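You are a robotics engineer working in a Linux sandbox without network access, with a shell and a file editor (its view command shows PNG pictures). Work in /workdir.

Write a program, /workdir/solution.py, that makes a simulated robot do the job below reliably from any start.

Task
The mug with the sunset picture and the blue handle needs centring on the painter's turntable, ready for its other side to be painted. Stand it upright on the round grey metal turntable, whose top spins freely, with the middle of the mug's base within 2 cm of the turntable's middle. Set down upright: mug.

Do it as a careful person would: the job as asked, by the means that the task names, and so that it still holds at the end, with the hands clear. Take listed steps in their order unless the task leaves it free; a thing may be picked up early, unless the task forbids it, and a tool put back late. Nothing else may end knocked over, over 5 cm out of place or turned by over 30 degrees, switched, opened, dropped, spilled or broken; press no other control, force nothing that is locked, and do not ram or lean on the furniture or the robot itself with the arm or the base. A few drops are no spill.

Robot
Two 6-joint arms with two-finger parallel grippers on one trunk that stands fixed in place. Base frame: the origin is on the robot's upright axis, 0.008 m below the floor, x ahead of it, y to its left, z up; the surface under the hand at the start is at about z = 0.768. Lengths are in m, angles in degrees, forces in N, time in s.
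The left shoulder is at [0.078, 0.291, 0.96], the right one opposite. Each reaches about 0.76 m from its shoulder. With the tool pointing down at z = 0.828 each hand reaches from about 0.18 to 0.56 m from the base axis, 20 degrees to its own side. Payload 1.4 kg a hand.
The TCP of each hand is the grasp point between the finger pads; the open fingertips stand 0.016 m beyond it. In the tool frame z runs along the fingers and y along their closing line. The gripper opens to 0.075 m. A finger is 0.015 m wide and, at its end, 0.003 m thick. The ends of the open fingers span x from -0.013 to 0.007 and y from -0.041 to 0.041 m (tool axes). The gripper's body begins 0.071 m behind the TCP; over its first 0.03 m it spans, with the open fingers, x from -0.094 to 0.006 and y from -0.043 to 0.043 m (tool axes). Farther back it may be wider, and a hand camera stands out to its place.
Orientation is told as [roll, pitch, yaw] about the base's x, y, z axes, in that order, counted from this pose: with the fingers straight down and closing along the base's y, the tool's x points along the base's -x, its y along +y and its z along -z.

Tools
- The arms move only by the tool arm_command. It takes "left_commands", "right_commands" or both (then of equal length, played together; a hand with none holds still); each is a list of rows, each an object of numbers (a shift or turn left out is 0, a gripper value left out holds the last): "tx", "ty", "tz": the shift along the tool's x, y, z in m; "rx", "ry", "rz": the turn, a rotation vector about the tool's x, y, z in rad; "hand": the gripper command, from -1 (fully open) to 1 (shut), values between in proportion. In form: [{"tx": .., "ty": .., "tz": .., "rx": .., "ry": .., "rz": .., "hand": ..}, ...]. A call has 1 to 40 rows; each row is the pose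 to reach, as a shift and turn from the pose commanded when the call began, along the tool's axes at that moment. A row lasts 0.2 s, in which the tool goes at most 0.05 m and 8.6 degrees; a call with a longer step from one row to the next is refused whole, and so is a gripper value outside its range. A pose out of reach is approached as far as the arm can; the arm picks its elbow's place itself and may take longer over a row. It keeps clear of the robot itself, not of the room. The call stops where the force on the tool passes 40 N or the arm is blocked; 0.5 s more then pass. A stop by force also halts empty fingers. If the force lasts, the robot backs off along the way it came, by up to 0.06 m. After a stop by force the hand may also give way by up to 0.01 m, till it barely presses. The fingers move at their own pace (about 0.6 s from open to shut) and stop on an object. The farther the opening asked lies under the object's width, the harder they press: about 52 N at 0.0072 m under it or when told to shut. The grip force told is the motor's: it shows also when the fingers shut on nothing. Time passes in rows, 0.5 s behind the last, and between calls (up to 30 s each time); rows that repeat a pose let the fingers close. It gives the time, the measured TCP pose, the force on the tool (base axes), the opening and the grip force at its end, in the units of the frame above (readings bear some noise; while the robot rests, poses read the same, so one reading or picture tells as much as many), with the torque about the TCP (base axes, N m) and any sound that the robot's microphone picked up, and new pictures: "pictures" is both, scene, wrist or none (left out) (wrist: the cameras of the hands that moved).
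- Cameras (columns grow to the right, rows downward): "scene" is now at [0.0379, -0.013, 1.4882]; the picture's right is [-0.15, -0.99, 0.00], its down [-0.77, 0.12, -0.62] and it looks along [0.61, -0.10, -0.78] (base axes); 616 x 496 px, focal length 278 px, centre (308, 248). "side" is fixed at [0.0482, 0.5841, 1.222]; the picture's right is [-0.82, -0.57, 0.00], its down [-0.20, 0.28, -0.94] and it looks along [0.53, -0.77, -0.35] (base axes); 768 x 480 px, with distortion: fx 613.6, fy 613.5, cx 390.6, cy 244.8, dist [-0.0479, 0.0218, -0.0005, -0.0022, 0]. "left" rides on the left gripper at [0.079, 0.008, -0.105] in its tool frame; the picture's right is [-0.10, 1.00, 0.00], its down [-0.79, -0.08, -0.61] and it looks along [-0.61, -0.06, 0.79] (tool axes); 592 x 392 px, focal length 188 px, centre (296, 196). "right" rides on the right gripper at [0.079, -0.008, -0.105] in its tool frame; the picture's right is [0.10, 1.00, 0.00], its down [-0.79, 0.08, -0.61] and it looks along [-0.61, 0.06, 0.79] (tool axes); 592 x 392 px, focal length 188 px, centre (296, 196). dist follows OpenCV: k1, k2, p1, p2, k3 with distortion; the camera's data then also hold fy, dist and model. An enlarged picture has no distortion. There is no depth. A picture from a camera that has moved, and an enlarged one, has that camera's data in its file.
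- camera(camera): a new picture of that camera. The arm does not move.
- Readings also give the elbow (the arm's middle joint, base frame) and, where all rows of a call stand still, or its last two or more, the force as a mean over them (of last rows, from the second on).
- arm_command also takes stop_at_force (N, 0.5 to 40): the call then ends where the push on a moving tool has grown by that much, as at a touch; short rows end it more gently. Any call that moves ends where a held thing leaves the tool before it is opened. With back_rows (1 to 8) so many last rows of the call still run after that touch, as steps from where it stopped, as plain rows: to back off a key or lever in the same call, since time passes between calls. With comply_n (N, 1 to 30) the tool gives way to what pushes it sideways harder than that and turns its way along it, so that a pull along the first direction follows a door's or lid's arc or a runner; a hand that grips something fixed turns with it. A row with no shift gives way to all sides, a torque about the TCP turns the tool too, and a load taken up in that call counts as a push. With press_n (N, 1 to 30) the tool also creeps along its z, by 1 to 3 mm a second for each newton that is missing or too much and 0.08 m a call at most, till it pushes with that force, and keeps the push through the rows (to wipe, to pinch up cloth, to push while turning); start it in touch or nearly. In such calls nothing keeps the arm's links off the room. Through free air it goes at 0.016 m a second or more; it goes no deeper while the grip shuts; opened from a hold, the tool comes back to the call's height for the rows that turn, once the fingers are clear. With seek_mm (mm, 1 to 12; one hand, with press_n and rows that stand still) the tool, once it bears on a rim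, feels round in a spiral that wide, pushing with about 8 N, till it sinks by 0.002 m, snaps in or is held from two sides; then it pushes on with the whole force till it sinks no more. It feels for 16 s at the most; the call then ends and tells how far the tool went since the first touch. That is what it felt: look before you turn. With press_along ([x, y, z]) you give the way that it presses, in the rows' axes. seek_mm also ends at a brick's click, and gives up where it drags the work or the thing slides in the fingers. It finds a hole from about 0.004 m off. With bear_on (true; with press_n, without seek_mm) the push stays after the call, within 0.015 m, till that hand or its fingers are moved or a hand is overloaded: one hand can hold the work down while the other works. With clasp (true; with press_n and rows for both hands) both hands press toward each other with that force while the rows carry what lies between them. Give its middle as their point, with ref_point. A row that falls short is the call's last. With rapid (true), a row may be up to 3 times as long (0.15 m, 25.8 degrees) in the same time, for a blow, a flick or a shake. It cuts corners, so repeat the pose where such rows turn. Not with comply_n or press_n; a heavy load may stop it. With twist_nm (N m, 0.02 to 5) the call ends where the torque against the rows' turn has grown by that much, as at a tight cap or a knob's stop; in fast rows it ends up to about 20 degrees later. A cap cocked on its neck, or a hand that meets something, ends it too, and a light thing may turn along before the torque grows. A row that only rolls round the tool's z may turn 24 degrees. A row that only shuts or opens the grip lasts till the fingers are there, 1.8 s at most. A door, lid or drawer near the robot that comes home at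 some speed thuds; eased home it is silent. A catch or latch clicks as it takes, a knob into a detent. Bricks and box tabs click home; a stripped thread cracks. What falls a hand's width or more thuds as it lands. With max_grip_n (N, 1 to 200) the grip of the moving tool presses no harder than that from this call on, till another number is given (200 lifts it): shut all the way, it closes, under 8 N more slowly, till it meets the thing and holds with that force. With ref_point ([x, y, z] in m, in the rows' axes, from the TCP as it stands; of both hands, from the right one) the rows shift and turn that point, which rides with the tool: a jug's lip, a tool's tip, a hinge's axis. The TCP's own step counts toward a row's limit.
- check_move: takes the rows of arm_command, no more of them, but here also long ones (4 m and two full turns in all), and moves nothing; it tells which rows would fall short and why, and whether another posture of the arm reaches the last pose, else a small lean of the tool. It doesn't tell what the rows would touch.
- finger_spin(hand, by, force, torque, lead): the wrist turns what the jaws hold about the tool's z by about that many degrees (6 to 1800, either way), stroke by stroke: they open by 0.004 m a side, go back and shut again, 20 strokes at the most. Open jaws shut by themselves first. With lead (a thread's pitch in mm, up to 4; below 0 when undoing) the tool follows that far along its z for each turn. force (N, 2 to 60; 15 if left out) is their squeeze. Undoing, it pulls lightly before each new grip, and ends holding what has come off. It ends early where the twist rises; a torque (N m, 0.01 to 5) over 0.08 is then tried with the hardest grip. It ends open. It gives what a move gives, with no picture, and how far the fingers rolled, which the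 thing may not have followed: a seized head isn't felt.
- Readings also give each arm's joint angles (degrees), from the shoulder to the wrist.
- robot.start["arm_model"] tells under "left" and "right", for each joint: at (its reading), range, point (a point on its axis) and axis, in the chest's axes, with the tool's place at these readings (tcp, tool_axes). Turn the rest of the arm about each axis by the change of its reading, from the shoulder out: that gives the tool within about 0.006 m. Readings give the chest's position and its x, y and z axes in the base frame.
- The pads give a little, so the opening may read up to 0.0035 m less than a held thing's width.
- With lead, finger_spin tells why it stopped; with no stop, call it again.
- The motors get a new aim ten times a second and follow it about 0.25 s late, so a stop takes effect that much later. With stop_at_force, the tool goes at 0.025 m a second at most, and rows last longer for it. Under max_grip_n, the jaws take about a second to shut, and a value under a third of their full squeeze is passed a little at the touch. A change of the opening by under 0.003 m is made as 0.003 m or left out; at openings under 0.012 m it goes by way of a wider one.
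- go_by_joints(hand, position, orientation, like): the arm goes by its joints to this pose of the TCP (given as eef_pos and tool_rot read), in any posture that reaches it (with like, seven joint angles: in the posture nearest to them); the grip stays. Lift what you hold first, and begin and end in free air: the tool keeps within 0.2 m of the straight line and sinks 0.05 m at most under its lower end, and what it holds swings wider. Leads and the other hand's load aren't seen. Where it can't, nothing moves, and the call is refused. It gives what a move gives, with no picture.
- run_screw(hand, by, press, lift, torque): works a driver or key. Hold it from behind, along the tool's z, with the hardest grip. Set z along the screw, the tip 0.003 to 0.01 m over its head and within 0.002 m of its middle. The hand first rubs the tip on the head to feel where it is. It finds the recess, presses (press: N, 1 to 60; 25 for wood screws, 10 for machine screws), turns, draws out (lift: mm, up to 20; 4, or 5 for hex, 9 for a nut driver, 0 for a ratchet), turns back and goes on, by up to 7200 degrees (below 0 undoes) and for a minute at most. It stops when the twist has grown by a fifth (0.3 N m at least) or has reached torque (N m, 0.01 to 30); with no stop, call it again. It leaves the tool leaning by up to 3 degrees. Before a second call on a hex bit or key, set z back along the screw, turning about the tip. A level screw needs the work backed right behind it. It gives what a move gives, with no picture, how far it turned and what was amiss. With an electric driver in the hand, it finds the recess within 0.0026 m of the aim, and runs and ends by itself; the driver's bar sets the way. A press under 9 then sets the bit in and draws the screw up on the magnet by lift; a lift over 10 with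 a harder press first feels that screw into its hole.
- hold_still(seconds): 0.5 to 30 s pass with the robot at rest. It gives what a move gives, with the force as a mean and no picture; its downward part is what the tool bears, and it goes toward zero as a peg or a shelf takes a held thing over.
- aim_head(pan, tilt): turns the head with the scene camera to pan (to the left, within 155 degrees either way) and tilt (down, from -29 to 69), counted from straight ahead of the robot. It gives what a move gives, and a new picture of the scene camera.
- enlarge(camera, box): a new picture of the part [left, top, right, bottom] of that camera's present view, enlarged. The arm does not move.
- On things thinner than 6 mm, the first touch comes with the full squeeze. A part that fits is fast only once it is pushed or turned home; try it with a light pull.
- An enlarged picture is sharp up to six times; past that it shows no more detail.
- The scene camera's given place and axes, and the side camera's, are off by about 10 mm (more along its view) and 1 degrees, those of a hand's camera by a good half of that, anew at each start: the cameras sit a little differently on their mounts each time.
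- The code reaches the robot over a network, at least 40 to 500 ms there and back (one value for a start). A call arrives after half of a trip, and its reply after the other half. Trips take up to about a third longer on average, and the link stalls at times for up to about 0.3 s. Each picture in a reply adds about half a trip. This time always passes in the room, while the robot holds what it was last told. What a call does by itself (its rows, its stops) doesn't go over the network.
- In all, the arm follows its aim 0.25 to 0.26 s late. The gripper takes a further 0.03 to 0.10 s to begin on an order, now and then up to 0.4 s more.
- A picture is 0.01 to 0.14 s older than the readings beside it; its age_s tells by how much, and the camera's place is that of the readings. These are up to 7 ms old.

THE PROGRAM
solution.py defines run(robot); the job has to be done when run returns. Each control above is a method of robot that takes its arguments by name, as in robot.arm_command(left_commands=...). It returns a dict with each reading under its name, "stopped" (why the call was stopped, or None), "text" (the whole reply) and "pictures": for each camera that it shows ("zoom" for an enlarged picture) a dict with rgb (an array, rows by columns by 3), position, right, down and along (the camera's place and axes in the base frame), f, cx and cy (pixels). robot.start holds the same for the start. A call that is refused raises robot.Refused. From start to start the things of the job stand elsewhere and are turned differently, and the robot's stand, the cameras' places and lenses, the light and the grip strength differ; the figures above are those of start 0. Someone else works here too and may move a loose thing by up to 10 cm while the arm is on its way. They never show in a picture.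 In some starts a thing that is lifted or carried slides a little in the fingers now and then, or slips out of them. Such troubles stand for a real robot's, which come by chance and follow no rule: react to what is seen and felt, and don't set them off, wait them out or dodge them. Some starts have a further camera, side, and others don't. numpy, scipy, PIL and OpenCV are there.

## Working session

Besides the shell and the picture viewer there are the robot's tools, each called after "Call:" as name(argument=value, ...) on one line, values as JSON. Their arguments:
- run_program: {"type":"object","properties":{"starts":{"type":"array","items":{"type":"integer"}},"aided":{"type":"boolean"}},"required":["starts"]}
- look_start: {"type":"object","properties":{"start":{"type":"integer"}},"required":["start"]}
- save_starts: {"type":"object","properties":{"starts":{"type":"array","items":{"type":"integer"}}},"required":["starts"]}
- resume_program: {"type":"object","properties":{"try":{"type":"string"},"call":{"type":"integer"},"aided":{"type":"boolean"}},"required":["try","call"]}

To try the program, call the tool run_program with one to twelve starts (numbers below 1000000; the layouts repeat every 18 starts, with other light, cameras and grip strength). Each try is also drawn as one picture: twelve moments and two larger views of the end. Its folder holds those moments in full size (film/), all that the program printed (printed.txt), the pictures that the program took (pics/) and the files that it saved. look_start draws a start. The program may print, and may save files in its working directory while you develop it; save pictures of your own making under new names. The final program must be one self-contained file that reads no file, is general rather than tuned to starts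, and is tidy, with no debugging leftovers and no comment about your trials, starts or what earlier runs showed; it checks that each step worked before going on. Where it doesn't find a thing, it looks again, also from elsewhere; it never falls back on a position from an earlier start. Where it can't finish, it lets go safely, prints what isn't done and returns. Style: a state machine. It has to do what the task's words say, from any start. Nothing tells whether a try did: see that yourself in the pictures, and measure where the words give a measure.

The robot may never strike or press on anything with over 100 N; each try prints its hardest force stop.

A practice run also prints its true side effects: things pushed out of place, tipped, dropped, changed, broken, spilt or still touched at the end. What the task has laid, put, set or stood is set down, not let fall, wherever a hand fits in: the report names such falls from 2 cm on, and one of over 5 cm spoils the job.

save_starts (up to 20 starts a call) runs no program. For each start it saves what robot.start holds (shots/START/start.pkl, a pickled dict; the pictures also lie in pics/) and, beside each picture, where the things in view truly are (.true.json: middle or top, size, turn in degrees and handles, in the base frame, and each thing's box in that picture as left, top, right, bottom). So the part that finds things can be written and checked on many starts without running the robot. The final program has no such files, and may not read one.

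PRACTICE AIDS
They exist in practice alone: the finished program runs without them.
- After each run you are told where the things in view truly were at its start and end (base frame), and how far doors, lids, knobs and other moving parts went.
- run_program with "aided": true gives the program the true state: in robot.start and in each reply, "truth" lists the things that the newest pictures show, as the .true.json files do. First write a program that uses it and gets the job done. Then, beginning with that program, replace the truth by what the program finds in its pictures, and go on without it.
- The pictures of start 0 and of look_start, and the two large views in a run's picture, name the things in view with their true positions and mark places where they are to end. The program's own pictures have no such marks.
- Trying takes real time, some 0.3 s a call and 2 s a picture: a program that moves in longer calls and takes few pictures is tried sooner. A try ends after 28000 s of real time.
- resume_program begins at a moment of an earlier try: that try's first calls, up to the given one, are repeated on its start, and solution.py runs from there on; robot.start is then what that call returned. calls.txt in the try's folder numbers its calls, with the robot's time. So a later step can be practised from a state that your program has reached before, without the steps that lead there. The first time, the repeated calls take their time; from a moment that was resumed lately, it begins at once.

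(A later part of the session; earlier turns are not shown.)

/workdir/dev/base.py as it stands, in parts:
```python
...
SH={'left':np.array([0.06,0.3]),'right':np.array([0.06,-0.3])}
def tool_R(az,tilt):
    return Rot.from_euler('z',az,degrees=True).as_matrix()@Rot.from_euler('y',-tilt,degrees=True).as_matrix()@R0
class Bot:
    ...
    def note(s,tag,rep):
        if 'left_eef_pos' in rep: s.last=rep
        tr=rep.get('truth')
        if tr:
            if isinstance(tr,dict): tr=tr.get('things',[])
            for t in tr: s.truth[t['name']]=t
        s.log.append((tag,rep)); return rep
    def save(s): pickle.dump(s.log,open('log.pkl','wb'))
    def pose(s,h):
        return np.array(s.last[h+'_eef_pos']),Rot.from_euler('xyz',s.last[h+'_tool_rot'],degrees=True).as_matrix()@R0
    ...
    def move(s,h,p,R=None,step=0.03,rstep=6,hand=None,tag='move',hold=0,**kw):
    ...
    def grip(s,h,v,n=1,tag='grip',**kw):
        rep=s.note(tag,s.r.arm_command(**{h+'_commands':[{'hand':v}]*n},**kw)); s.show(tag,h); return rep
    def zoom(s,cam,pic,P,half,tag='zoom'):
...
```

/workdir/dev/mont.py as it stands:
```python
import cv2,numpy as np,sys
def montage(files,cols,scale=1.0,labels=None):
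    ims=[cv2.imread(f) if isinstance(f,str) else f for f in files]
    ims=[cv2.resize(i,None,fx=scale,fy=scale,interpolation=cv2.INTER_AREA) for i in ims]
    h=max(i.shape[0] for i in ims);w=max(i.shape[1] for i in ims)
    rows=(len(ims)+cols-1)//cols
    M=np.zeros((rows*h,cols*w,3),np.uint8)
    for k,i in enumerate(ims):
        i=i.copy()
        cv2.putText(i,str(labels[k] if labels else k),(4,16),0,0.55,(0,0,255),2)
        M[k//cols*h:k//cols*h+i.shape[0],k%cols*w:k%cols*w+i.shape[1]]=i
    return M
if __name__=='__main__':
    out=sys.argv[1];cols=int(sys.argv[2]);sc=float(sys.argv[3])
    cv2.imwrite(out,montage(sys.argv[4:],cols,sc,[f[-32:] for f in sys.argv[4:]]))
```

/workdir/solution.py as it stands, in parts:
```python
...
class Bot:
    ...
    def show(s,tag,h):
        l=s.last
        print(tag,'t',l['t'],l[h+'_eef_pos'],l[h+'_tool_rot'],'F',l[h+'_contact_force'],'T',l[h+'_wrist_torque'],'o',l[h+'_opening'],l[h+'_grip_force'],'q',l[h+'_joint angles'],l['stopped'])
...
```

View /workdir/dev/m1.png

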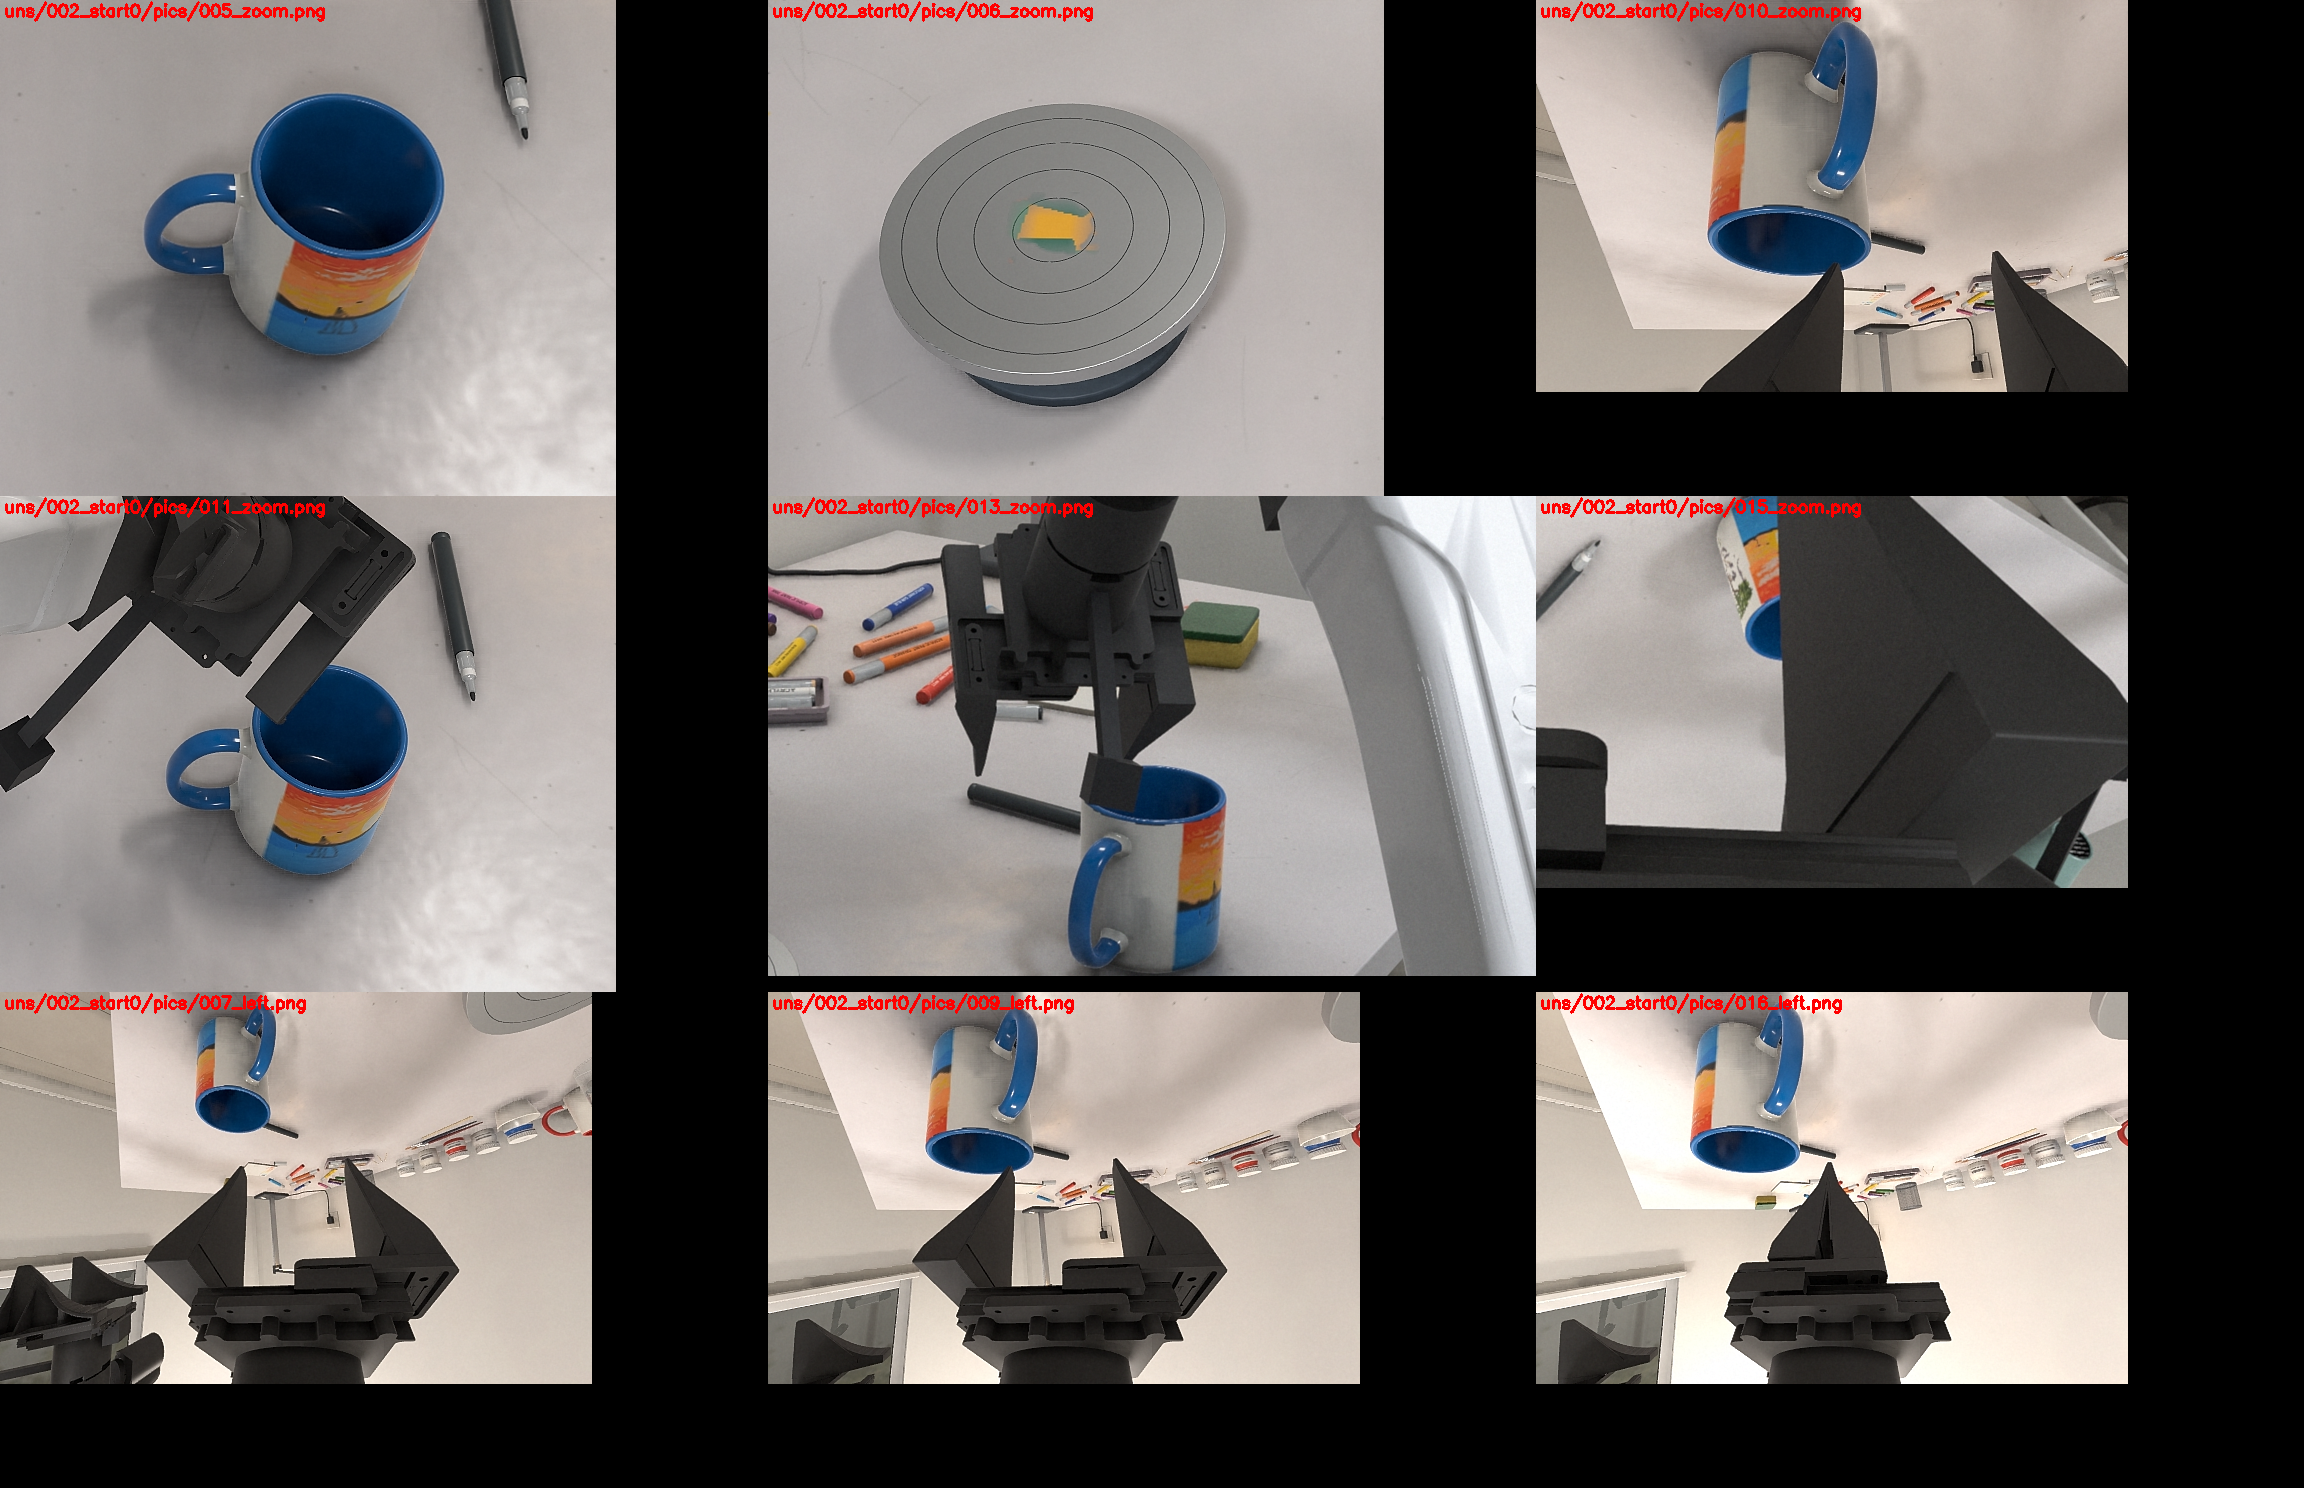

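```bash
cd /workdir && sed -i "s/; print(tag,box,z\['rgb'\].shape.*$//" dev/base.py && cat dev/base.py > solution.py; cat >> solution.py <<'E'
def wrist_dist(h,p,R):
    w=p-0.2404*R[:,2]-0.0438*R[:,0]
    return np.hypot(np.linalg.norm(w[:2]-SH[h])-0.02,w[2]-0.96)
def grasp(rim,tilt,depth=0.018):
    d=rim[:2]-SH['left']; az=np.degrees(np.arctan2(d[1],d[0])+np.arcsin(0.037/np.linalg.norm(d)))
    R=tool_R(az,tilt); t=np.array([np.cos(np.radians(az)),np.sin(np.radians(az)),0])
    return rim+R[:,1]*0.037+t*0.004-[0,0,depth],R
def true_rim(b):
    m=b.truth['sunset mug']; a=np.radians(m['yaw']); print('   TRUE',{k:v for k,v in m.items() if k not in('box','name','size')},b.truth['middle of the banding wheel']['top'])
    return np.array(m['centre'])+[0.021*np.cos(a),0.021*np.sin(a),0.048]
def run(robot):
    b=Bot(robot); h='left'
    try:
        b.move('left',[0.25,0.44,1.02],tool_R(0,0))
        b.move('right',[0.25,-0.44,1.02],tool_R(0,0))
        r=b.note('head',robot.aim_head(pan=0,tilt=52))
        sc=r['pictures']['scene']
        rim=true_rim(b); top=np.array(b.truth['middle of the banding wheel']['top'])
        b.zoom('scene',sc,rim-[0,0,0.04],0.11,'zmug'); b.zoom('scene',sc,top,0.13,'ztop')
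        for tilt in range(30,62,2):
            if max(wrist_dist(h,*grasp(q,tilt)) for q in (rim+[0,0,0.05],top+[0,0,0.15]))<0.5: break
        print('tilt',tilt)
        g,R=grasp(rim,tilt)
        r=b.move(h,g-R[:,2]*0.04+[0,0,0.10],R,pictures='wrist',tag='far')
        g,R=grasp(true_rim(b),tilt)
        r=b.move(h,g+[0,0,0.07],R,pictures='wrist',tag='near')
        g,R=grasp(true_rim(b),tilt)
        b.zoom('scene',sc,g,0.13,'znear')
        r=b.move(h,g+[0,0,0.05],R,hand=-0.3)
        r=b.move(h,g,R,step=0.01,pictures='wrist',tag='down'); true_rim(b)
        b.grip(h,1,3,pictures='wrist',tag='shut'); rim=true_rim(b)
        b.zoom('scene',sc,rim,0.12,'zshut')
        b.move(h,g+[0,0,0.085],R,step=0.015,pictures='wrist',tag='lift'); rim=true_rim(b)
        b.zoom('scene',sc,rim,0.12,'zlift')
        top=np.array(b.truth['middle of the banding wheel']['top'])
        g2,R2=grasp(top+[0,0,0.096],tilt)
        b.move(h,g2+[0,0,0.023],R2,step=0.02,pictures='both',tag='over'); rim=true_rim(b)
        top=np.array(b.truth['middle of the banding wheel']['top'])
        b.zoom('scene',sc,top+[0,0,0.04],0.13,'zover')
        p,_=b.pose(h)
        b.move(h,p+top+[0,0,0.096+0.008]-rim,None,step=0.005,pictures='wrist'); true_rim(b)
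        for i in range(4):
            b.move(h,b.pose(h)[0]-[0,0,0.004],None,step=0.002,pictures='wrist',tag='lower'); true_rim(b)
        b.zoom('scene',sc,top+[0,0,0.04],0.13,'zset')
        b.grip(h,0,2,pictures='wrist',tag='open'); true_rim(b)
        b.move(h,b.pose(h)[0]+[0,0,0.06],None,step=0.015)
        b.move(h,[0.25,0.44,1.02],tool_R(0,0))
        b.zoom('scene',sc,top+[0,0,0.04],0.13,'zend'); print('OFF',true_rim(b)-top)
    finally: b.save()
E
```

```text
(no output)
```

Call:
run_program(starts=[0,4,14], aided=true)

```text
start 0: the program ran to its end; ended at 44 s after 26 calls; force stops 0; side effects: none; picture: runs/003_start0/film.png
truly, at the start (base frame, m): sunset mug middle [0.416, -0.13, 0.816], turned -91.0 degrees; middle of the banding wheel top [0.557, 0.134, 0.83], turned -91.0 degrees; wheel head middle [0.557, 0.134, 0.824], turned to -0.0 degrees (shut 0.0, open 360.0); banding wheel middle [0.557, 0.134, 0.788], turned -91.0 degrees; black paint marker middle [0.556, -0.266, 0.774], turned -91.0 degrees
truly, at the end (base frame, m): sunset mug middle [0.552, 0.148, 0.878], turned -65.0 degrees; middle of the banding wheel top [0.557, 0.134, 0.83], turned -98.0 degrees; black paint marker middle [0.556, -0.266, 0.774], turned -91.0 degrees
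truly, parts that move: wheel head turns from 0 (shut) to 360 (open) degrees: -0 at the start, -6.9 to -0 on the way, -6.9 at the end; nib of the black marker slides from 0 (shut) to 3 (open) mm: -0 at the start, -0 to -0 on the way, -0 at the end
0.0101 52.3 q [14.5, 38.6, 0.0, 68.7, 42.0, 90.0, 0.1] None
   TRUE {'centre': [0.544, 0.153, 0.905], 'yaw': -65.0, 'tilt': 3, 'foot_top_z': [0.853, 0.956]} [0.557, 0.134, 0.83]
move ->[0.5687 0.1696 0.9026] t 29.6 [0.5708, 0.1675, 0.9092] [-0.1, -31.1, -14.3] F [-2.5, -0.8, -2.4] T [0.11, -0.04, 0.04] o 0.0101 51.7 q [14.5, 40.1, 0.0, 69.1, 39.7, 90.0, 0.2] None
   TRUE {'centre': [0.55, 0.152, 0.893], 'yaw': -65.0, 'tilt': 3, 'foot_top_z': [0.841, 0.944]} [0.557, 0.134, 0.83]
lower ->[0.5708 0.1675 0.9052] t 31.1 [0.5709, 0.1677, 0.905] [-0.1, -31.1, -14.2] F [-1.2, 0.5, -1.1] T [0.18, 0.01, 0.01] o 0.0101 52.1 q [14.5, 40.3, 0.0, 69.8, 38.8, 90.0, 0.2] None
   TRUE {'centre': [0.55, 0.152, 0.888], 'yaw': -65.0, 'tilt': 3, 'foot_top_z': [0.837, 0.94]} [0.557, 0.134, 0.83]
lower ->[0.5709 0.1677 0.901 ] t 32.7 [0.5711, 0.1675, 0.9011] [-0.1, -31.1, -14.2] F [-0.3, -0.5, -1.1] T [0.14, -0.02, -0.03] o 0.0101 52.2 q [14.5, 40.4, 0.0, 70.5, 38.0, 90.0, 0.2] None
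   TRUE {'centre': [0.55, 0.151, 0.884], 'yaw': -65.0, 'tilt': 3, 'foot_top_z': [0.833, 0.936]} [0.557, 0.134, 0.83]
lower ->[0.5711 0.1675 0.8971] t 34.2 [0.5708, 0.1678, 0.8964] [-0.1, -31.1, -14.2] F [-2.8, 0.5, -2.6] T [0.13, -0.04, 0.0] o 0.0101 52.0 q [14.5, 40.5, 0.0, 71.4, 37.0, 90.0, 0.2] None
   TRUE {'centre': [0.55, 0.152, 0.88], 'yaw': -65.0, 'tilt': 3, 'foot_top_z': [0.828, 0.931]} [0.557, 0.134, 0.83]
lower ->[0.5708 0.1678 0.8924] t 35.8 [0.5724, 0.1671, 0.8953] [-0.1, -31.5, -14.2] F [1.6, -0.5, -0.8] T [0.15, -0.07, 0.01] o 0.0101 51.7 q [14.5, 40.6, 0.0, 71.7, 36.2, 90.0, 0.2] None
   TRUE {'centre': [0.552, 0.151, 0.879], 'yaw': -65.0, 'tilt': 3, 'foot_top_z': [0.827, 0.93]} [0.557, 0.134, 0.83]
open t 37.8 [0.5752, 0.1652, 0.8966] [-0.8, -32.4, -14.1] F [-0.1, 0.2, -0.5] T [0.08, 0.04, 0.02] o 0.0372 0.0 q [14.5, 40.6, 0.0, 71.7, 35.4, 89.4, 0.3] None
   TRUE {'centre': [0.552, 0.148, 0.878], 'yaw': -65.0, 'tilt': 0, 'foot_top_z': [0.83, 0.926]} [0.557, 0.134, 0.83]
move ->[0.5752 0.1652 0.9566] t 39.5 [0.5774, 0.1655, 0.9543] [-0.9, -32.8, -14.0] F [1.6, -0.6, -1.1] T [0.04, -0.04, -0.03] o 0.0372 0.1 q [14.3, 40.0, 0.0, 59.7, 47.5, 89.3, 0.3] None
move ->[0.25 0.44 1.02] t 43.3 [0.2516, 0.4386, 1.0199] [-0.6, -0.5, 0.3] F [1.9, 0.0, 0.3] T [0.02, -0.02, 0.01] o 0.0372 0.0 q [-31.0, 0.7, 0.0, 94.7, 84.5, 89.2, -30.7] None
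   TRUE {'centre': [0.552, 0.148, 0.878], 'yaw': -65.0, 'tilt': 0, 'foot_top_z': [0.83, 0.926]} [0.557, 0.134, 0.83]
OFF [ 0.00387498 -0.00503246  0.096     ]

start 4: the program ran to its end; ended at 44 s after 26 calls; force stops 0; side effects: none; picture: runs/003_start4/film.png
truly, at the start (base frame, m): sunset mug middle [0.495, -0.129, 0.816], turned -94.0 degrees; middle of the banding wheel top [0.574, 0.098, 0.83], turned -94.0 degrees; wheel head middle [0.574, 0.098, 0.823], turned to -0.0 degrees (shut 0.0, open 360.0); banding wheel middle [0.574, 0.098, 0.788], turned -94.0 degrees; black paint marker middle [0.557, -0.302, 0.774], turned -94.0 degrees
truly, at the end (base frame, m): sunset mug middle [0.494, -0.208, 0.816], turned -88.0 degrees; middle of the banding wheel top [0.574, 0.098, 0.83], turned -94.0 degrees; black paint marker middle [0.557, -0.302, 0.774], turned -94.0 degrees
truly, parts that move: wheel head turns from 0 (shut) to 360 (open) degrees: -0 at the start, -0 to -0 on the way, -0 at the end; nib of the black marker slides from 0 (shut) to 3 (open) mm: -0 at the start, -0 to -0 on the way, -0 at the end; hair dryer switch slides from 0 (shut) to 16 (open) mm: -0 at the start, -0 to -0 on the way, -0 at the end
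44.3 q [17.9, 34.5, 0.0, 78.4, 23.0, 90.0, 0.4] None
   TRUE {'centre': [0.494, -0.208, 0.816], 'yaw': -88.0, 'tilt': 0, 'foot_top_z': [0.768, 0.864]} [0.574, 0.098, 0.83]
move ->[0.6663 0.4562 1.0046] t 31.4 [0.6531, 0.3957, 1.0084] [1.0, -46.3, -18.1] F [-4.3, -0.9, 0.8] T [0.02, -0.07, 0.11] o 0.0 44.5 q [-13.4, 59.8, 0.0, 16.2, 61.8, 68.8, -22.8] None
   TRUE {'centre': [0.494, -0.208, 0.816], 'yaw': -88.0, 'tilt': 0, 'foot_top_z': [0.768, 0.864]} [0.574, 0.098, 0.83]
lower ->[0.6531 0.3957 1.0044] t 32.7 [0.6512, 0.3949, 0.9843] [-1.2, -43.5, -16.6] F [5.1, 0.2, -0.3] T [-0.02, 0.12, 0.07] o 0.0 44.6 q [-13.4, 61.4, 0.0, 17.4, 62.2, 68.7, -22.9] None
   TRUE {'centre': [0.494, -0.208, 0.816], 'yaw': -88.0, 'tilt': 0, 'foot_top_z': [0.768, 0.864]} [0.574, 0.098, 0.83]
lower ->[0.6512 0.3949 0.9803] t 34.0 [0.6503, 0.3958, 0.9824] [-0.9, -43.9, -16.7] F [4.5, 0.8, 0.5] T [0.0, 0.05, 0.07] o 0.0 44.9 q [-13.5, 57.3, 0.0, 26.3, 57.1, 68.8, -22.9] None
   TRUE {'centre': [0.494, -0.208, 0.816], 'yaw': -88.0, 'tilt': 0, 'foot_top_z': [0.768, 0.864]} [0.574, 0.098, 0.83]
lower ->[0.6503 0.3958 0.9784] t 35.2 [0.6502, 0.3957, 0.9783] [-0.9, -43.9, -16.8] F [8.1, 1.9, 1.3] T [0.0, 0.08, 0.04] o 0.0 44.7 q [-13.5, 55.8, 0.0, 30.1, 54.7, 68.8, -22.9] None
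   TRUE {'centre': [0.494, -0.208, 0.816], 'yaw': -88.0, 'tilt': 0, 'foot_top_z': [0.768, 0.864]} [0.574, 0.098, 0.83]
lower ->[0.6502 0.3957 0.9743] t 36.5 [0.6508, 0.3958, 0.9744] [-0.9, -43.9, -16.8] F [8.3, 1.2, 1.8] T [0.0, 0.13, 0.03] o 0.0 44.0 q [-13.5, 55.2, 0.0, 32.1, 53.3, 68.8, -22.9] None
   TRUE {'centre': [0.494, -0.208, 0.816], 'yaw': -88.0, 'tilt': 0, 'foot_top_z': [0.768, 0.864]} [0.574, 0.098, 0.83]
open t 39.0 [0.6507, 0.395, 0.9733] [-1.0, -43.7, -16.7] F [-2.2, -1.4, -1.8] T [-0.02, -0.02, -0.03] o 0.0379 0.0 q [-13.4, 55.4, 0.0, 32.0, 53.4, 68.8, -22.9] None
   TRUE {'centre': [0.494, -0.208, 0.816], 'yaw': -88.0, 'tilt': 0, 'foot_top_z': [0.768, 0.864]} [0.574, 0.098, 0.83]
move ->[0.6507 0.395  1.0333] t 40.1 [0.651, 0.3945, 1.0072] [0.5, -45.8, -17.9] F [-1.3, -1.4, 0.4] T [0.04, -0.05, 0.0] o 0.0379 0.0 q [-13.4, 58.6, 0.0, 18.7, 61.1, 68.6, -22.8] None
move ->[0.25 0.44 1.02] t 43.5 [0.2516, 0.4421, 1.0183] [-0.7, 0.4, 0.2] F [4.7, 2.0, 2.9] T [-0.01, -0.01, 0.1] o 0.0379 0.1 q [-31.3, 1.8, 0.0, 94.1, 84.8, 89.6, -31.1] None
   TRUE {'centre': [0.494, -0.208, 0.816], 'yaw': -88.0, 'tilt': 0, 'foot_top_z': [0.768, 0.864]} [0.574, 0.098, 0.83]
OFF [-0.07926711 -0.32698721  0.034     ]

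start 14: the program ran to its end; ended at 41 s after 26 calls; force stops 0; side effects: none; picture: runs/003_start14/film.png
truly, at the start (base frame, m): sunset mug middle [0.521, -0.2, 0.8], turned -89.0 degrees; middle of the banding wheel top [0.57, 0.1, 0.814], turned -89.0 degrees; wheel head middle [0.57, 0.1, 0.808], turned to -0.0 degrees (shut 0.0, open 360.0); banding wheel middle [0.57, 0.1, 0.772], turned -89.0 degrees; black paint marker middle [0.583, -0.3, 0.759], turned -89.0 degrees
truly, at the end (base frame, m): sunset mug middle [0.58, 0.133, 0.862], turned -55.0 degrees; middle of the banding wheel top [0.583, 0.125, 0.814], turned -176.0 degrees
truly, parts that move: wheel head turns from 0 (shut) to 360 (open) degrees: -0 at the start, -88.6 to -0 on the way, -87.2 at the end; nib of the black marker slides from 0 (shut) to 3 (open) mm: -0 at the start, -0 to -0 on the way, -0 at the end
.0, 106.2, -14.6, 87.5, 3.1] None
   TRUE {'centre': [0.559, 0.109, 0.864], 'yaw': -58.0, 'tilt': 12, 'foot_top_z': [0.804, 0.924]} [0.583, 0.125, 0.814]
move ->[0.5939 0.1638 0.9086] t 28.0 [0.5897, 0.1649, 0.9026] [-7.2, -59.0, -10.7] F [-0.6, -0.3, -6.3] T [0.1, -0.12, 0.08] o 0.0083 55.7 q [12.5, 28.6, 0.0, 105.7, -13.5, 84.4, 1.0] None
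   TRUE {'centre': [0.567, 0.142, 0.865], 'yaw': -57.0, 'tilt': 11, 'foot_top_z': [0.805, 0.924]} [0.583, 0.125, 0.814]
lower ->[0.5897 0.1649 0.8986] t 29.4 [0.5897, 0.165, 0.9024] [-7.3, -59.0, -10.7] F [-2.4, -0.5, -3.9] T [0.14, -0.04, 0.05] o 0.0083 55.7 q [12.5, 28.7, 0.0, 105.7, -13.5, 84.3, 1.0] None
   TRUE {'centre': [0.567, 0.142, 0.865], 'yaw': -57.0, 'tilt': 11, 'foot_top_z': [0.805, 0.924]} [0.583, 0.125, 0.814]
lower ->[0.5897 0.165  0.8984] t 30.7 [0.5903, 0.165, 0.903] [-7.3, -59.2, -10.6] F [0.0, -1.1, -1.7] T [0.13, 0.13, 0.03] o 0.0083 56.6 q [12.5, 28.7, 0.0, 105.7, -13.7, 84.3, 0.9] None
   TRUE {'centre': [0.568, 0.142, 0.865], 'yaw': -57.0, 'tilt': 12, 'foot_top_z': [0.805, 0.925]} [0.583, 0.125, 0.814]
lower ->[0.5903 0.165  0.899 ] t 32.1 [0.5924, 0.1645, 0.9052] [-7.4, -60.0, -10.6] F [0.7, -1.2, -1.5] T [0.14, 0.11, 0.05] o 0.0082 55.2 q [12.4, 28.7, 0.0, 105.8, -14.5, 84.2, 0.9] None
   TRUE {'centre': [0.57, 0.142, 0.867], 'yaw': -57.0, 'tilt': 12, 'foot_top_z': [0.806, 0.928]} [0.583, 0.125, 0.814]
lower ->[0.5924 0.1645 0.9012] t 33.5 [0.594, 0.1644, 0.9027] [-7.4, -60.2, -10.6] F [-0.2, -0.4, -0.4] T [0.08, 0.06, 0.06] o 0.0082 56.2 q [12.4, 29.2, 0.0, 105.8, -15.3, 84.2, 0.9] None
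   TRUE {'centre': [0.572, 0.141, 0.865], 'yaw': -57.0, 'tilt': 12, 'foot_top_z': [0.804, 0.926]} [0.583, 0.125, 0.814]
open t 35.1 [0.6019, 0.1612, 0.9136] [-8.1, -63.5, -10.0] F [-0.8, 0.3, -2.1] T [0.08, -0.02, 0.01] o 0.0372 0.1 q [12.6, 29.2, 0.0, 105.8, -18.6, 84.2, 1.2] None
   TRUE {'centre': [0.58, 0.133, 0.862], 'yaw': -55.0, 'tilt': 0, 'foot_top_z': [0.814, 0.91]} [0.583, 0.125, 0.814]
move ->[0.6019 0.1612 0.9736] t 36.9 [0.6032, 0.1613, 0.9739] [-8.3, -64.3, -9.9] F [0.5, -0.3, -4.3] T [0.0, -0.11, 0.01] o 0.0372 0.2 q [12.5, 23.7, 0.0, 99.7, -7.8, 84.1, 1.1] None
move ->[0.25 0.44 1.02] t 40.8 [0.2522, 0.4385, 1.0236] [-0.5, -1.0, -0.3] F [0.7, 0.2, 0.1] T [-0.05, -0.09, -0.03] o 0.0372 0.0 q [-30.9, 0.4, 0.0, 94.0, 84.9, 89.0, -31.3] None
   TRUE {'centre': [0.58, 0.133, 0.862], 'yaw': -55.0, 'tilt': 0, 'foot_top_z': [0.814, 0.91]} [0.583, 0.125, 0.814]
OFF [ 0.00904511 -0.00920219  0.096     ]
```

```bash
cd /workdir; for s in 0 14 4; do echo == $s; sed -n '3,19p' runs/003_start$s/printed.txt | sed -e 's/ q \[.*\]//' -e "s/'//g" | cut -c1-190 | head -$([ $s = 4 ] && echo 9 || echo 20); done; python3 dev/mont.py dev/m1.png 4 0.7 $(ls runs/003_start14/pics/*zoom*.png | sed -n '3,6p') $(ls runs/003_start14/pics/*left*.png | sed -n '3p;5,7p')  $(ls runs/003_start0/pics/*zoom*.png | sed -n '4p;6,8p') $(ls runs/003_start0/pics/*left*.png | sed -n '3p;5,7p')
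```

```text
== 0
   TRUE {centre: [0.416, -0.13, 0.816], yaw: -91.0, tilt: 0, foot_top_z: [0.768, 0.864]} [0.557, 0.134, 0.83]
tilt 32
far ->[ 0.4317 -0.1135  0.9799] t 12.9 [0.431, -0.1156, 0.9877] [-0.5, -32.9, -47.5] F [-6.9, 8.9, -4.6] T [-0.05, -0.05, -0.06] o 0.0749 0.1 None
   TRUE {centre: [0.416, -0.13, 0.816], yaw: -91.0, tilt: 0, foot_top_z: [0.768, 0.864]} [0.557, 0.134, 0.83]
near ->[ 0.4458 -0.1292  0.916 ] t 14.4 [0.4424, -0.1293, 0.9212] [-0.2, -31.8, -48.4] F [-3.8, 4.5, -1.4] T [-0.01, 0.04, 0.0] o 0.0749 0.1 None
   TRUE {centre: [0.416, -0.13, 0.816], yaw: -91.0, tilt: 0, foot_top_z: [0.768, 0.864]} [0.557, 0.134, 0.83]
move ->[ 0.4458 -0.1292  0.896 ] t 16.1 [0.4462, -0.1307, 0.8875] [0.2, -31.5, -48.3] F [7.8, -10.2, 1.2] T [0.06, 0.08, 0.06] o 0.049 0.0 None
down ->[ 0.4458 -0.1292  0.846 ] t 17.9 [0.4467, -0.1278, 0.8398] [0.1, -31.5, -48.0] F [1.5, -3.5, -0.1] T [0.08, 0.02, 0.02] o 0.049 0.1 None
   TRUE {centre: [0.416, -0.13, 0.816], yaw: -91.0, tilt: 0, foot_top_z: [0.768, 0.864]} [0.557, 0.134, 0.83]
shut t 19.8 [0.4457, -0.1287, 0.8403] [-0.4, -31.6, -47.9] F [4.9, -6.8, 0.7] T [0.08, -0.03, 0.06] o 0.0101 52.0 None
   TRUE {centre: [0.422, -0.122, 0.817], yaw: -99.0, tilt: 3, foot_top_z: [0.765, 0.868]} [0.557, 0.134, 0.83]
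lift ->[ 0.4458 -0.1292  0.931 ] t 22.6 [0.4436, -0.1225, 0.9293] [0.6, -31.0, -48.3] F [-8.2, 8.3, -5.1] T [-0.06, -0.11, -0.03] o 0.0101 51.5 None
   TRUE {centre: [0.42, -0.117, 0.906], yaw: -98.0, tilt: 2, foot_top_z: [0.855, 0.956]} [0.557, 0.134, 0.83]
over ->[0.5701 0.1688 0.931 ] t 27.3 [0.5646, 0.1696, 0.9216] [0.0, -30.7, -14.4] F [-8.4, 1.5, -5.8] T [0.08, -0.16, -0.05] o 0.0101 52.3 None
   TRUE {centre: [0.544, 0.153, 0.905], yaw: -65.0, tilt: 3, foot_top_z: [0.853, 0.956]} [0.557, 0.134, 0.83]
move ->[0.5687 0.1696 0.9026] t 29.6 [0.5708, 0.1675, 0.9092] [-0.1, -31.1, -14.3] F [-2.5, -0.8, -2.4] T [0.11, -0.04, 0.04] o 0.0101 51.7 None
   TRUE {centre: [0.55, 0.152, 0.893], yaw: -65.0, tilt: 3, foot_top_z: [0.841, 0.944]} [0.557, 0.134, 0.83]
== 14
   TRUE {centre: [0.521, -0.2, 0.8], yaw: -89.0, tilt: 0, foot_top_z: [0.752, 0.848]} [0.57, 0.1, 0.814]
tilt 60
far ->[ 0.5262 -0.1732  0.95  ] t 12.4 [0.5254, -0.1721, 0.9628] [-1.2, -61.2, -44.3] F [5.2, -4.6, 1.9] T [-0.02, 0.1, 0.04] o 0.075 0.1 None
   TRUE {centre: [0.521, -0.2, 0.8], yaw: -89.0, tilt: 0, foot_top_z: [0.752, 0.848]} [0.57, 0.1, 0.814]
near ->[ 0.5505 -0.1979  0.9   ] t 13.7 [0.5489, -0.1972, 0.9004] [-0.2, -59.8, -45.6] F [-12.7, 13.4, -0.6] T [-0.11, -0.05, -0.02] o 0.075 0.1 None
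   TRUE {centre: [0.521, -0.2, 0.8], yaw: -89.0, tilt: 0, foot_top_z: [0.752, 0.848]} [0.57, 0.1, 0.814]
move ->[ 0.5505 -0.1979  0.88  ] t 15.4 [0.5504, -0.2012, 0.8853] [0.1, -60.3, -45.7] F [0.8, -0.4, 1.4] T [0.01, 0.06, -0.02] o 0.049 0.1 None
down ->[ 0.5505 -0.1979  0.83  ] t 17.3 [0.5513, -0.201, 0.8367] [0.1, -60.6, -45.6] F [0.7, -0.4, 2.2] T [0.03, 0.06, -0.04] o 0.049 0.1 None
   TRUE {centre: [0.521, -0.2, 0.8], yaw: -89.0, tilt: 0, foot_top_z: [0.752, 0.848]} [0.57, 0.1, 0.814]
shut t 18.9 [0.5541, -0.2028, 0.8412] [1.3, -61.8, -46.7] F [4.4, -3.3, 3.8] T [0.3, 0.33, -0.11] o 0.0109 56.0 None
   TRUE {centre: [0.524, -0.203, 0.801], yaw: -92.0, tilt: 5, foot_top_z: [0.748, 0.855]} [0.57, 0.1, 0.814]
lift ->[ 0.5505 -0.1979  0.915 ] t 20.9 [0.5361, -0.1812, 0.8472] [0.8, -50.8, -45.9] F [-8.8, 8.4, -4.1] T [0.06, -0.21, 0.0] o 0.0085 56.3 None
   TRUE {centre: [0.502, -0.183, 0.806], yaw: -86.0, tilt: 2, foot_top_z: [0.756, 0.856]} [0.57, 0.1, 0.814]
over ->[0.585  0.1341 0.915 ] t 25.3 [0.581, 0.13, 0.9026] [-7.7, -59.5, -11.0] F [7.3, -2.4, -3.7] T [0.07, 0.13, 0.0] o 0.0083 55.9 None
   TRUE {centre: [0.559, 0.109, 0.864], yaw: -58.0, tilt: 12, foot_top_z: [0.804, 0.924]} [0.583, 0.125, 0.814]
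move ->[0.5939 0.1638 0.9086] t 28.0 [0.5897, 0.1649, 0.9026] [-7.2, -59.0, -10.7] F [-0.6, -0.3, -6.3] T [0.1, -0.12, 0.08] o 0.0083 55.7 None
   TRUE {centre: [0.567, 0.142, 0.865], yaw: -57.0, tilt: 11, foot_top_z: [0.805, 0.924]} [0.583, 0.125, 0.814]
== 4
   TRUE {centre: [0.495, -0.129, 0.816], yaw: -94.0, tilt: 0, foot_top_z: [0.768, 0.864]} [0.574, 0.098, 0.83]
tilt 44
far ->[ 0.5011 -0.1066  0.9748] t 11.8 [0.5024, -0.1055, 0.9867] [-1.2, -44.6, -41.5] F [-1.9, 0.8, -0.6] T [0.0, 0.05, 0.06] o 0.075 0.1 None
   TRUE {centre: [0.495, -0.129, 0.816], yaw: -94.0, tilt: 0, foot_top_z: [0.768, 0.864]} [0.574, 0.098, 0.83]
near ->[ 0.5216 -0.1255  0.916 ] t 13.1 [0.5199, -0.1247, 0.9154] [-0.1, -43.9, -42.9] F [-10.7, 11.0, -3.1] T [0.0, 0.11, 0.0] o 0.075 0.1 None
   TRUE {centre: [0.495, -0.129, 0.816], yaw: -94.0, tilt: 0, foot_top_z: [0.768, 0.864]} [0.574, 0.098, 0.83]
move ->[ 0.5216 -0.1255  0.896 ] t 14.6 [0.5243, -0.128, 0.9043] [0.2, -44.9, -42.9] F [0.3, 0.1, 2.0] T [-0.01, 0.09, -0.01] o 0.049 0.1 None
down ->[ 0.5216 -0.1255  0.846 ] t 16.4 [0.5215, -0.126, 0.8439] [0.2, -43.7, -42.9] F [2.1, -1.3, 0.9] T [0.04, 0.12, 0.0] o 0.049 0.1 None
   TRUE {centre: [0.494, -0.208, 0.816], yaw: -88.0, tilt: 0, foot_top_z: [0.768, 0.864]} [0.574, 0.098, 0.83]
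```

View /workdir/dev/m1.png

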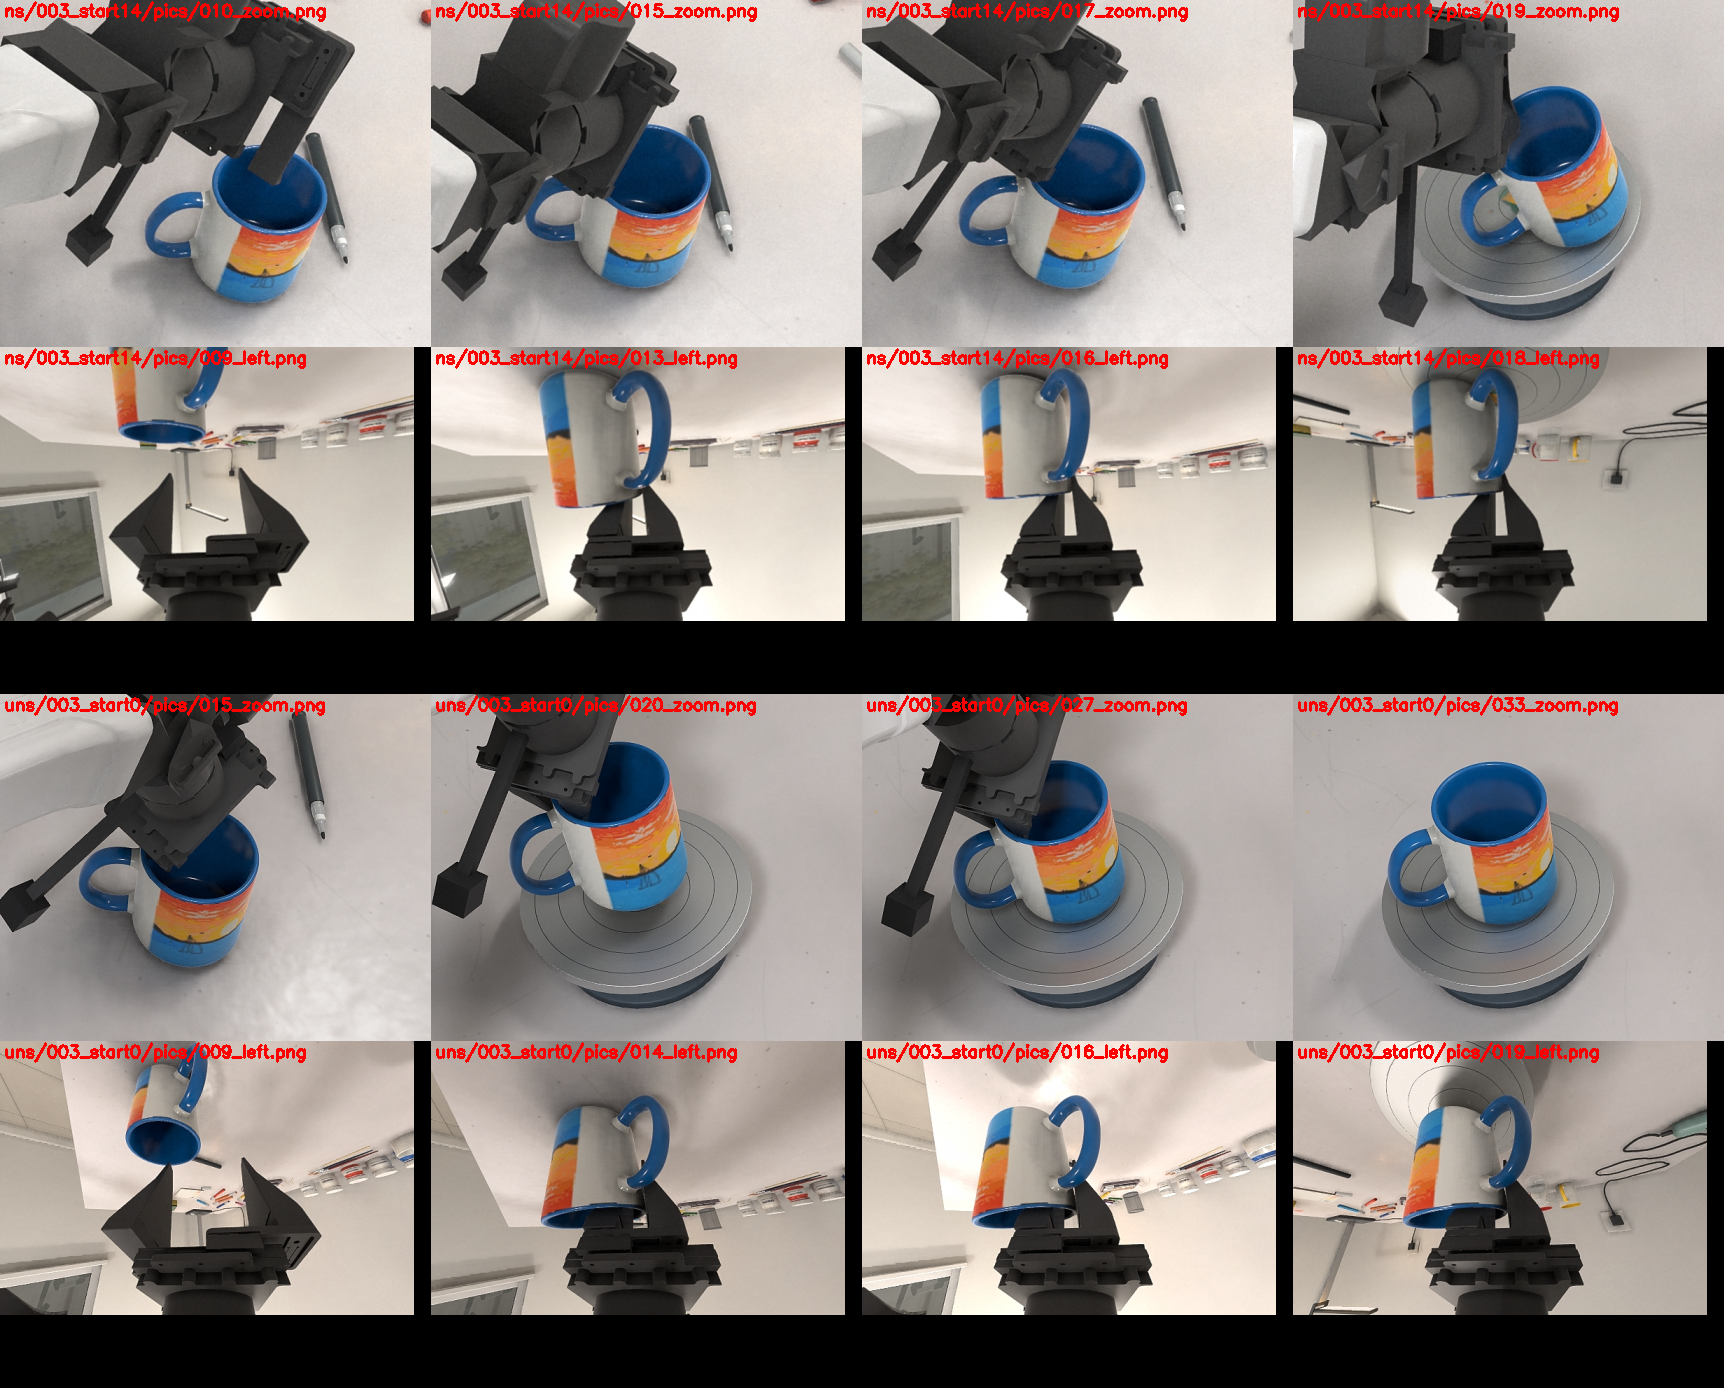

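```bash
cd /workdir && grep -E "^(far|near|down|shut|lift|over)" runs/003_start14/printed.txt | sed -e 's/ F .* q / q /'; python3 - <<'E'
import pickle
for s in (4,14):
  for tag,r in pickle.load(open(f'/workdir/runs/003_start{s}/log.pkl','rb')):
    if s==4 and 12<r.get('t',13)<20: print(tag,r.get('t'),[t['centre'] for t in r['truth'] if t['name']=='sunset mug'])
    if s==14 and tag in('lift','zlift'): print(r['text'],list(r))
    if s==14 and 'sound' in r['text']: print(tag,r['text'][-200:])
E
```

```text
far ->[ 0.5262 -0.1732  0.95  ] t 12.4 [0.5254, -0.1721, 0.9628] [-1.2, -61.2, -44.3] q [45.3, 49.8, 0.0, 57.0, 12.0, 89.6, 0.5] None
near ->[ 0.5505 -0.1979  0.9   ] t 13.7 [0.5489, -0.1972, 0.9004] [-0.2, -59.8, -45.6] q [45.4, 65.3, 0.0, 40.9, 14.0, 89.7, -0.1] None
down ->[ 0.5505 -0.1979  0.83  ] t 17.3 [0.5513, -0.201, 0.8367] [0.1, -60.6, -45.6] q [45.6, 70.1, 0.0, 46.6, 2.7, 90.0, 0.0] None
shut t 18.9 [0.5541, -0.2028, 0.8412] [1.3, -61.8, -46.7] q [45.6, 70.0, 0.0, 46.8, 1.4, 90.4, -0.5] None
lift ->[ 0.5505 -0.1979  0.915 ] t 20.9 [0.5361, -0.1812, 0.8472] [0.8, -50.8, -45.9] q [45.4, 69.3, 0.0, 39.1, 20.8, 90.5, -0.3] None
over ->[0.585  0.1341 0.915 ] t 25.3 [0.581, 0.13, 0.9026] [-7.7, -59.5, -11.0] q [17.1, 28.6, 0.0, 106.2, -14.6, 87.5, 3.1] None
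zmug None [[0.495, -0.129, 0.816]]
ztop None [[0.495, -0.129, 0.816]]
near 13.1 [[0.495, -0.129, 0.816]]
znear None [[0.495, -0.129, 0.816]]
move 14.6 [[0.494, -0.208, 0.816]]
down 16.4 [[0.494, -0.208, 0.816]]
shut 18.1 [[0.494, -0.208, 0.816]]
zshut None [[0.494, -0.208, 0.816]]
zlift None [[0.494, -0.208, 0.816]]
zover None [[0.494, -0.208, 0.816]]
zset None [[0.494, -0.208, 0.816]]
zend None [[0.494, -0.208, 0.816]]
t: 20.9
left_eef_pos: [0.5361, -0.1812, 0.8472]
left_tool_rot: [0.8, -50.8, -45.9]
left_contact_force: [-8.8, 8.4, -4.1]
left_wrist_torque: [0.06, -0.21, 0.0]
left_opening: 0.0085
left_grip_force: 56.3
left_joint angles: [45.4, 69.3, 0.0, 39.1, 20.8, 90.5, -0.3]
left_elbow: [0.2471, 0.1099, 1.0531]
right_eef_pos: [0.2462, -0.4389, 1.0182]
right_tool_rot: [-0.3, 0.0, -0.4]
right_contact_force: [-1.6, 1.3, -1.6]
right_wrist_torque: [-0.06, 0.02, -0.03]
right_opening: 0.075
right_grip_force: 0.1
right_joint angles: [-31.0, -0.3, 0.0, 96.2, 84.0, 90.2, -30.6]
right_elbow: [0.0759, -0.31, 1.2241]
left joints allow a turn about the tool's z of: [120.0, -120.0]
chest position: [-0.0001, 0.0001, 0.9599]
chest axes: [[1.0, 0.0, 0.0], [0.0, 1.0, 0.0], [0.0, 0.0, 1.0]]
head pan, tilt: [0.0, 51.9] ['stopped', 'text', 't', 'left_eef_pos', 'left_tool_rot', 'left_contact_force', 'left_wrist_torque', 'left_opening', 'left_grip_force', 'left_joint angles', 'left_elbow', 'right_eef_pos', 'right_tool_rot', 'right_contact_force', 'right_wrist_torque', 'right_opening', 'right_grip_force', 'right_joint angles', 'right_elbow', "left joints allow a turn about the tool's z of", 'chest position', 'chest axes', 'head pan, tilt', 'truth', 'pictures']
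5.50 times; it has an f, cx and cy of its own ['stopped', 'text', '5.50 times; it has an f, cx and cy of its own', 'truth', 'pictures']
```

```bash
cd /workdir && sed -n 9,14p runs/003_start14/calls.txt; cp solution.py dev/aided1.py; python3 - <<'E'
s=open('/workdir/dev/aided1.py').read()
s=s[:s.index('def run(')]+'''
def run(robot):
    b=Bot(robot); h='left'
    p,R=b.pose(h); b.show('begin',h)
    def rel(d,n,tag,hold=0,**kw):
        d=R.T@np.array(d)
        rows=[dict(zip(('tx','ty','tz'),map(float,d*min(i,n)/n))) for i in range(1,n+1+hold)]
        b.note(tag,robot.arm_command(left_commands=rows,**kw)); l=b.last; m=b.truth.get('sunset mug',{})
        print(tag,l['t'],l['left_eef_pos'],l['left_tool_rot'],l['left_joint angles'][1:5],l['left_contact_force'],m.get('foot_top_z'),m.get('tilt'),l['stopped'])
    for i in range(5): rel([0,0,0.02],2,'up2')
    for i in range(2): rel([0,0,0],1,'still')
    for i in range(4): rel([0,0,-0.02],2,'dn2')
    for i in range(6): rel([0,0,-0.007],2,'dn.7')
    rel([0,0,0],5,'still')
    rel([0,0,0.1],7,'up10',hold=6)
    rel([0,0,0],1,'still')
    rel([0,0,-0.12],12,'dn stop',stop_at_force=5)
    rel([0,0,0],1,'still')
'''
open('/workdir/solution.py','w').write(s)
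E
```

```text
9 15.4 s arm_command
10 17.3 s arm_command
11 18.9 s arm_command
12 19.1 s enlarge
13 20.9 s arm_command
14 21.1 s enlarge
```

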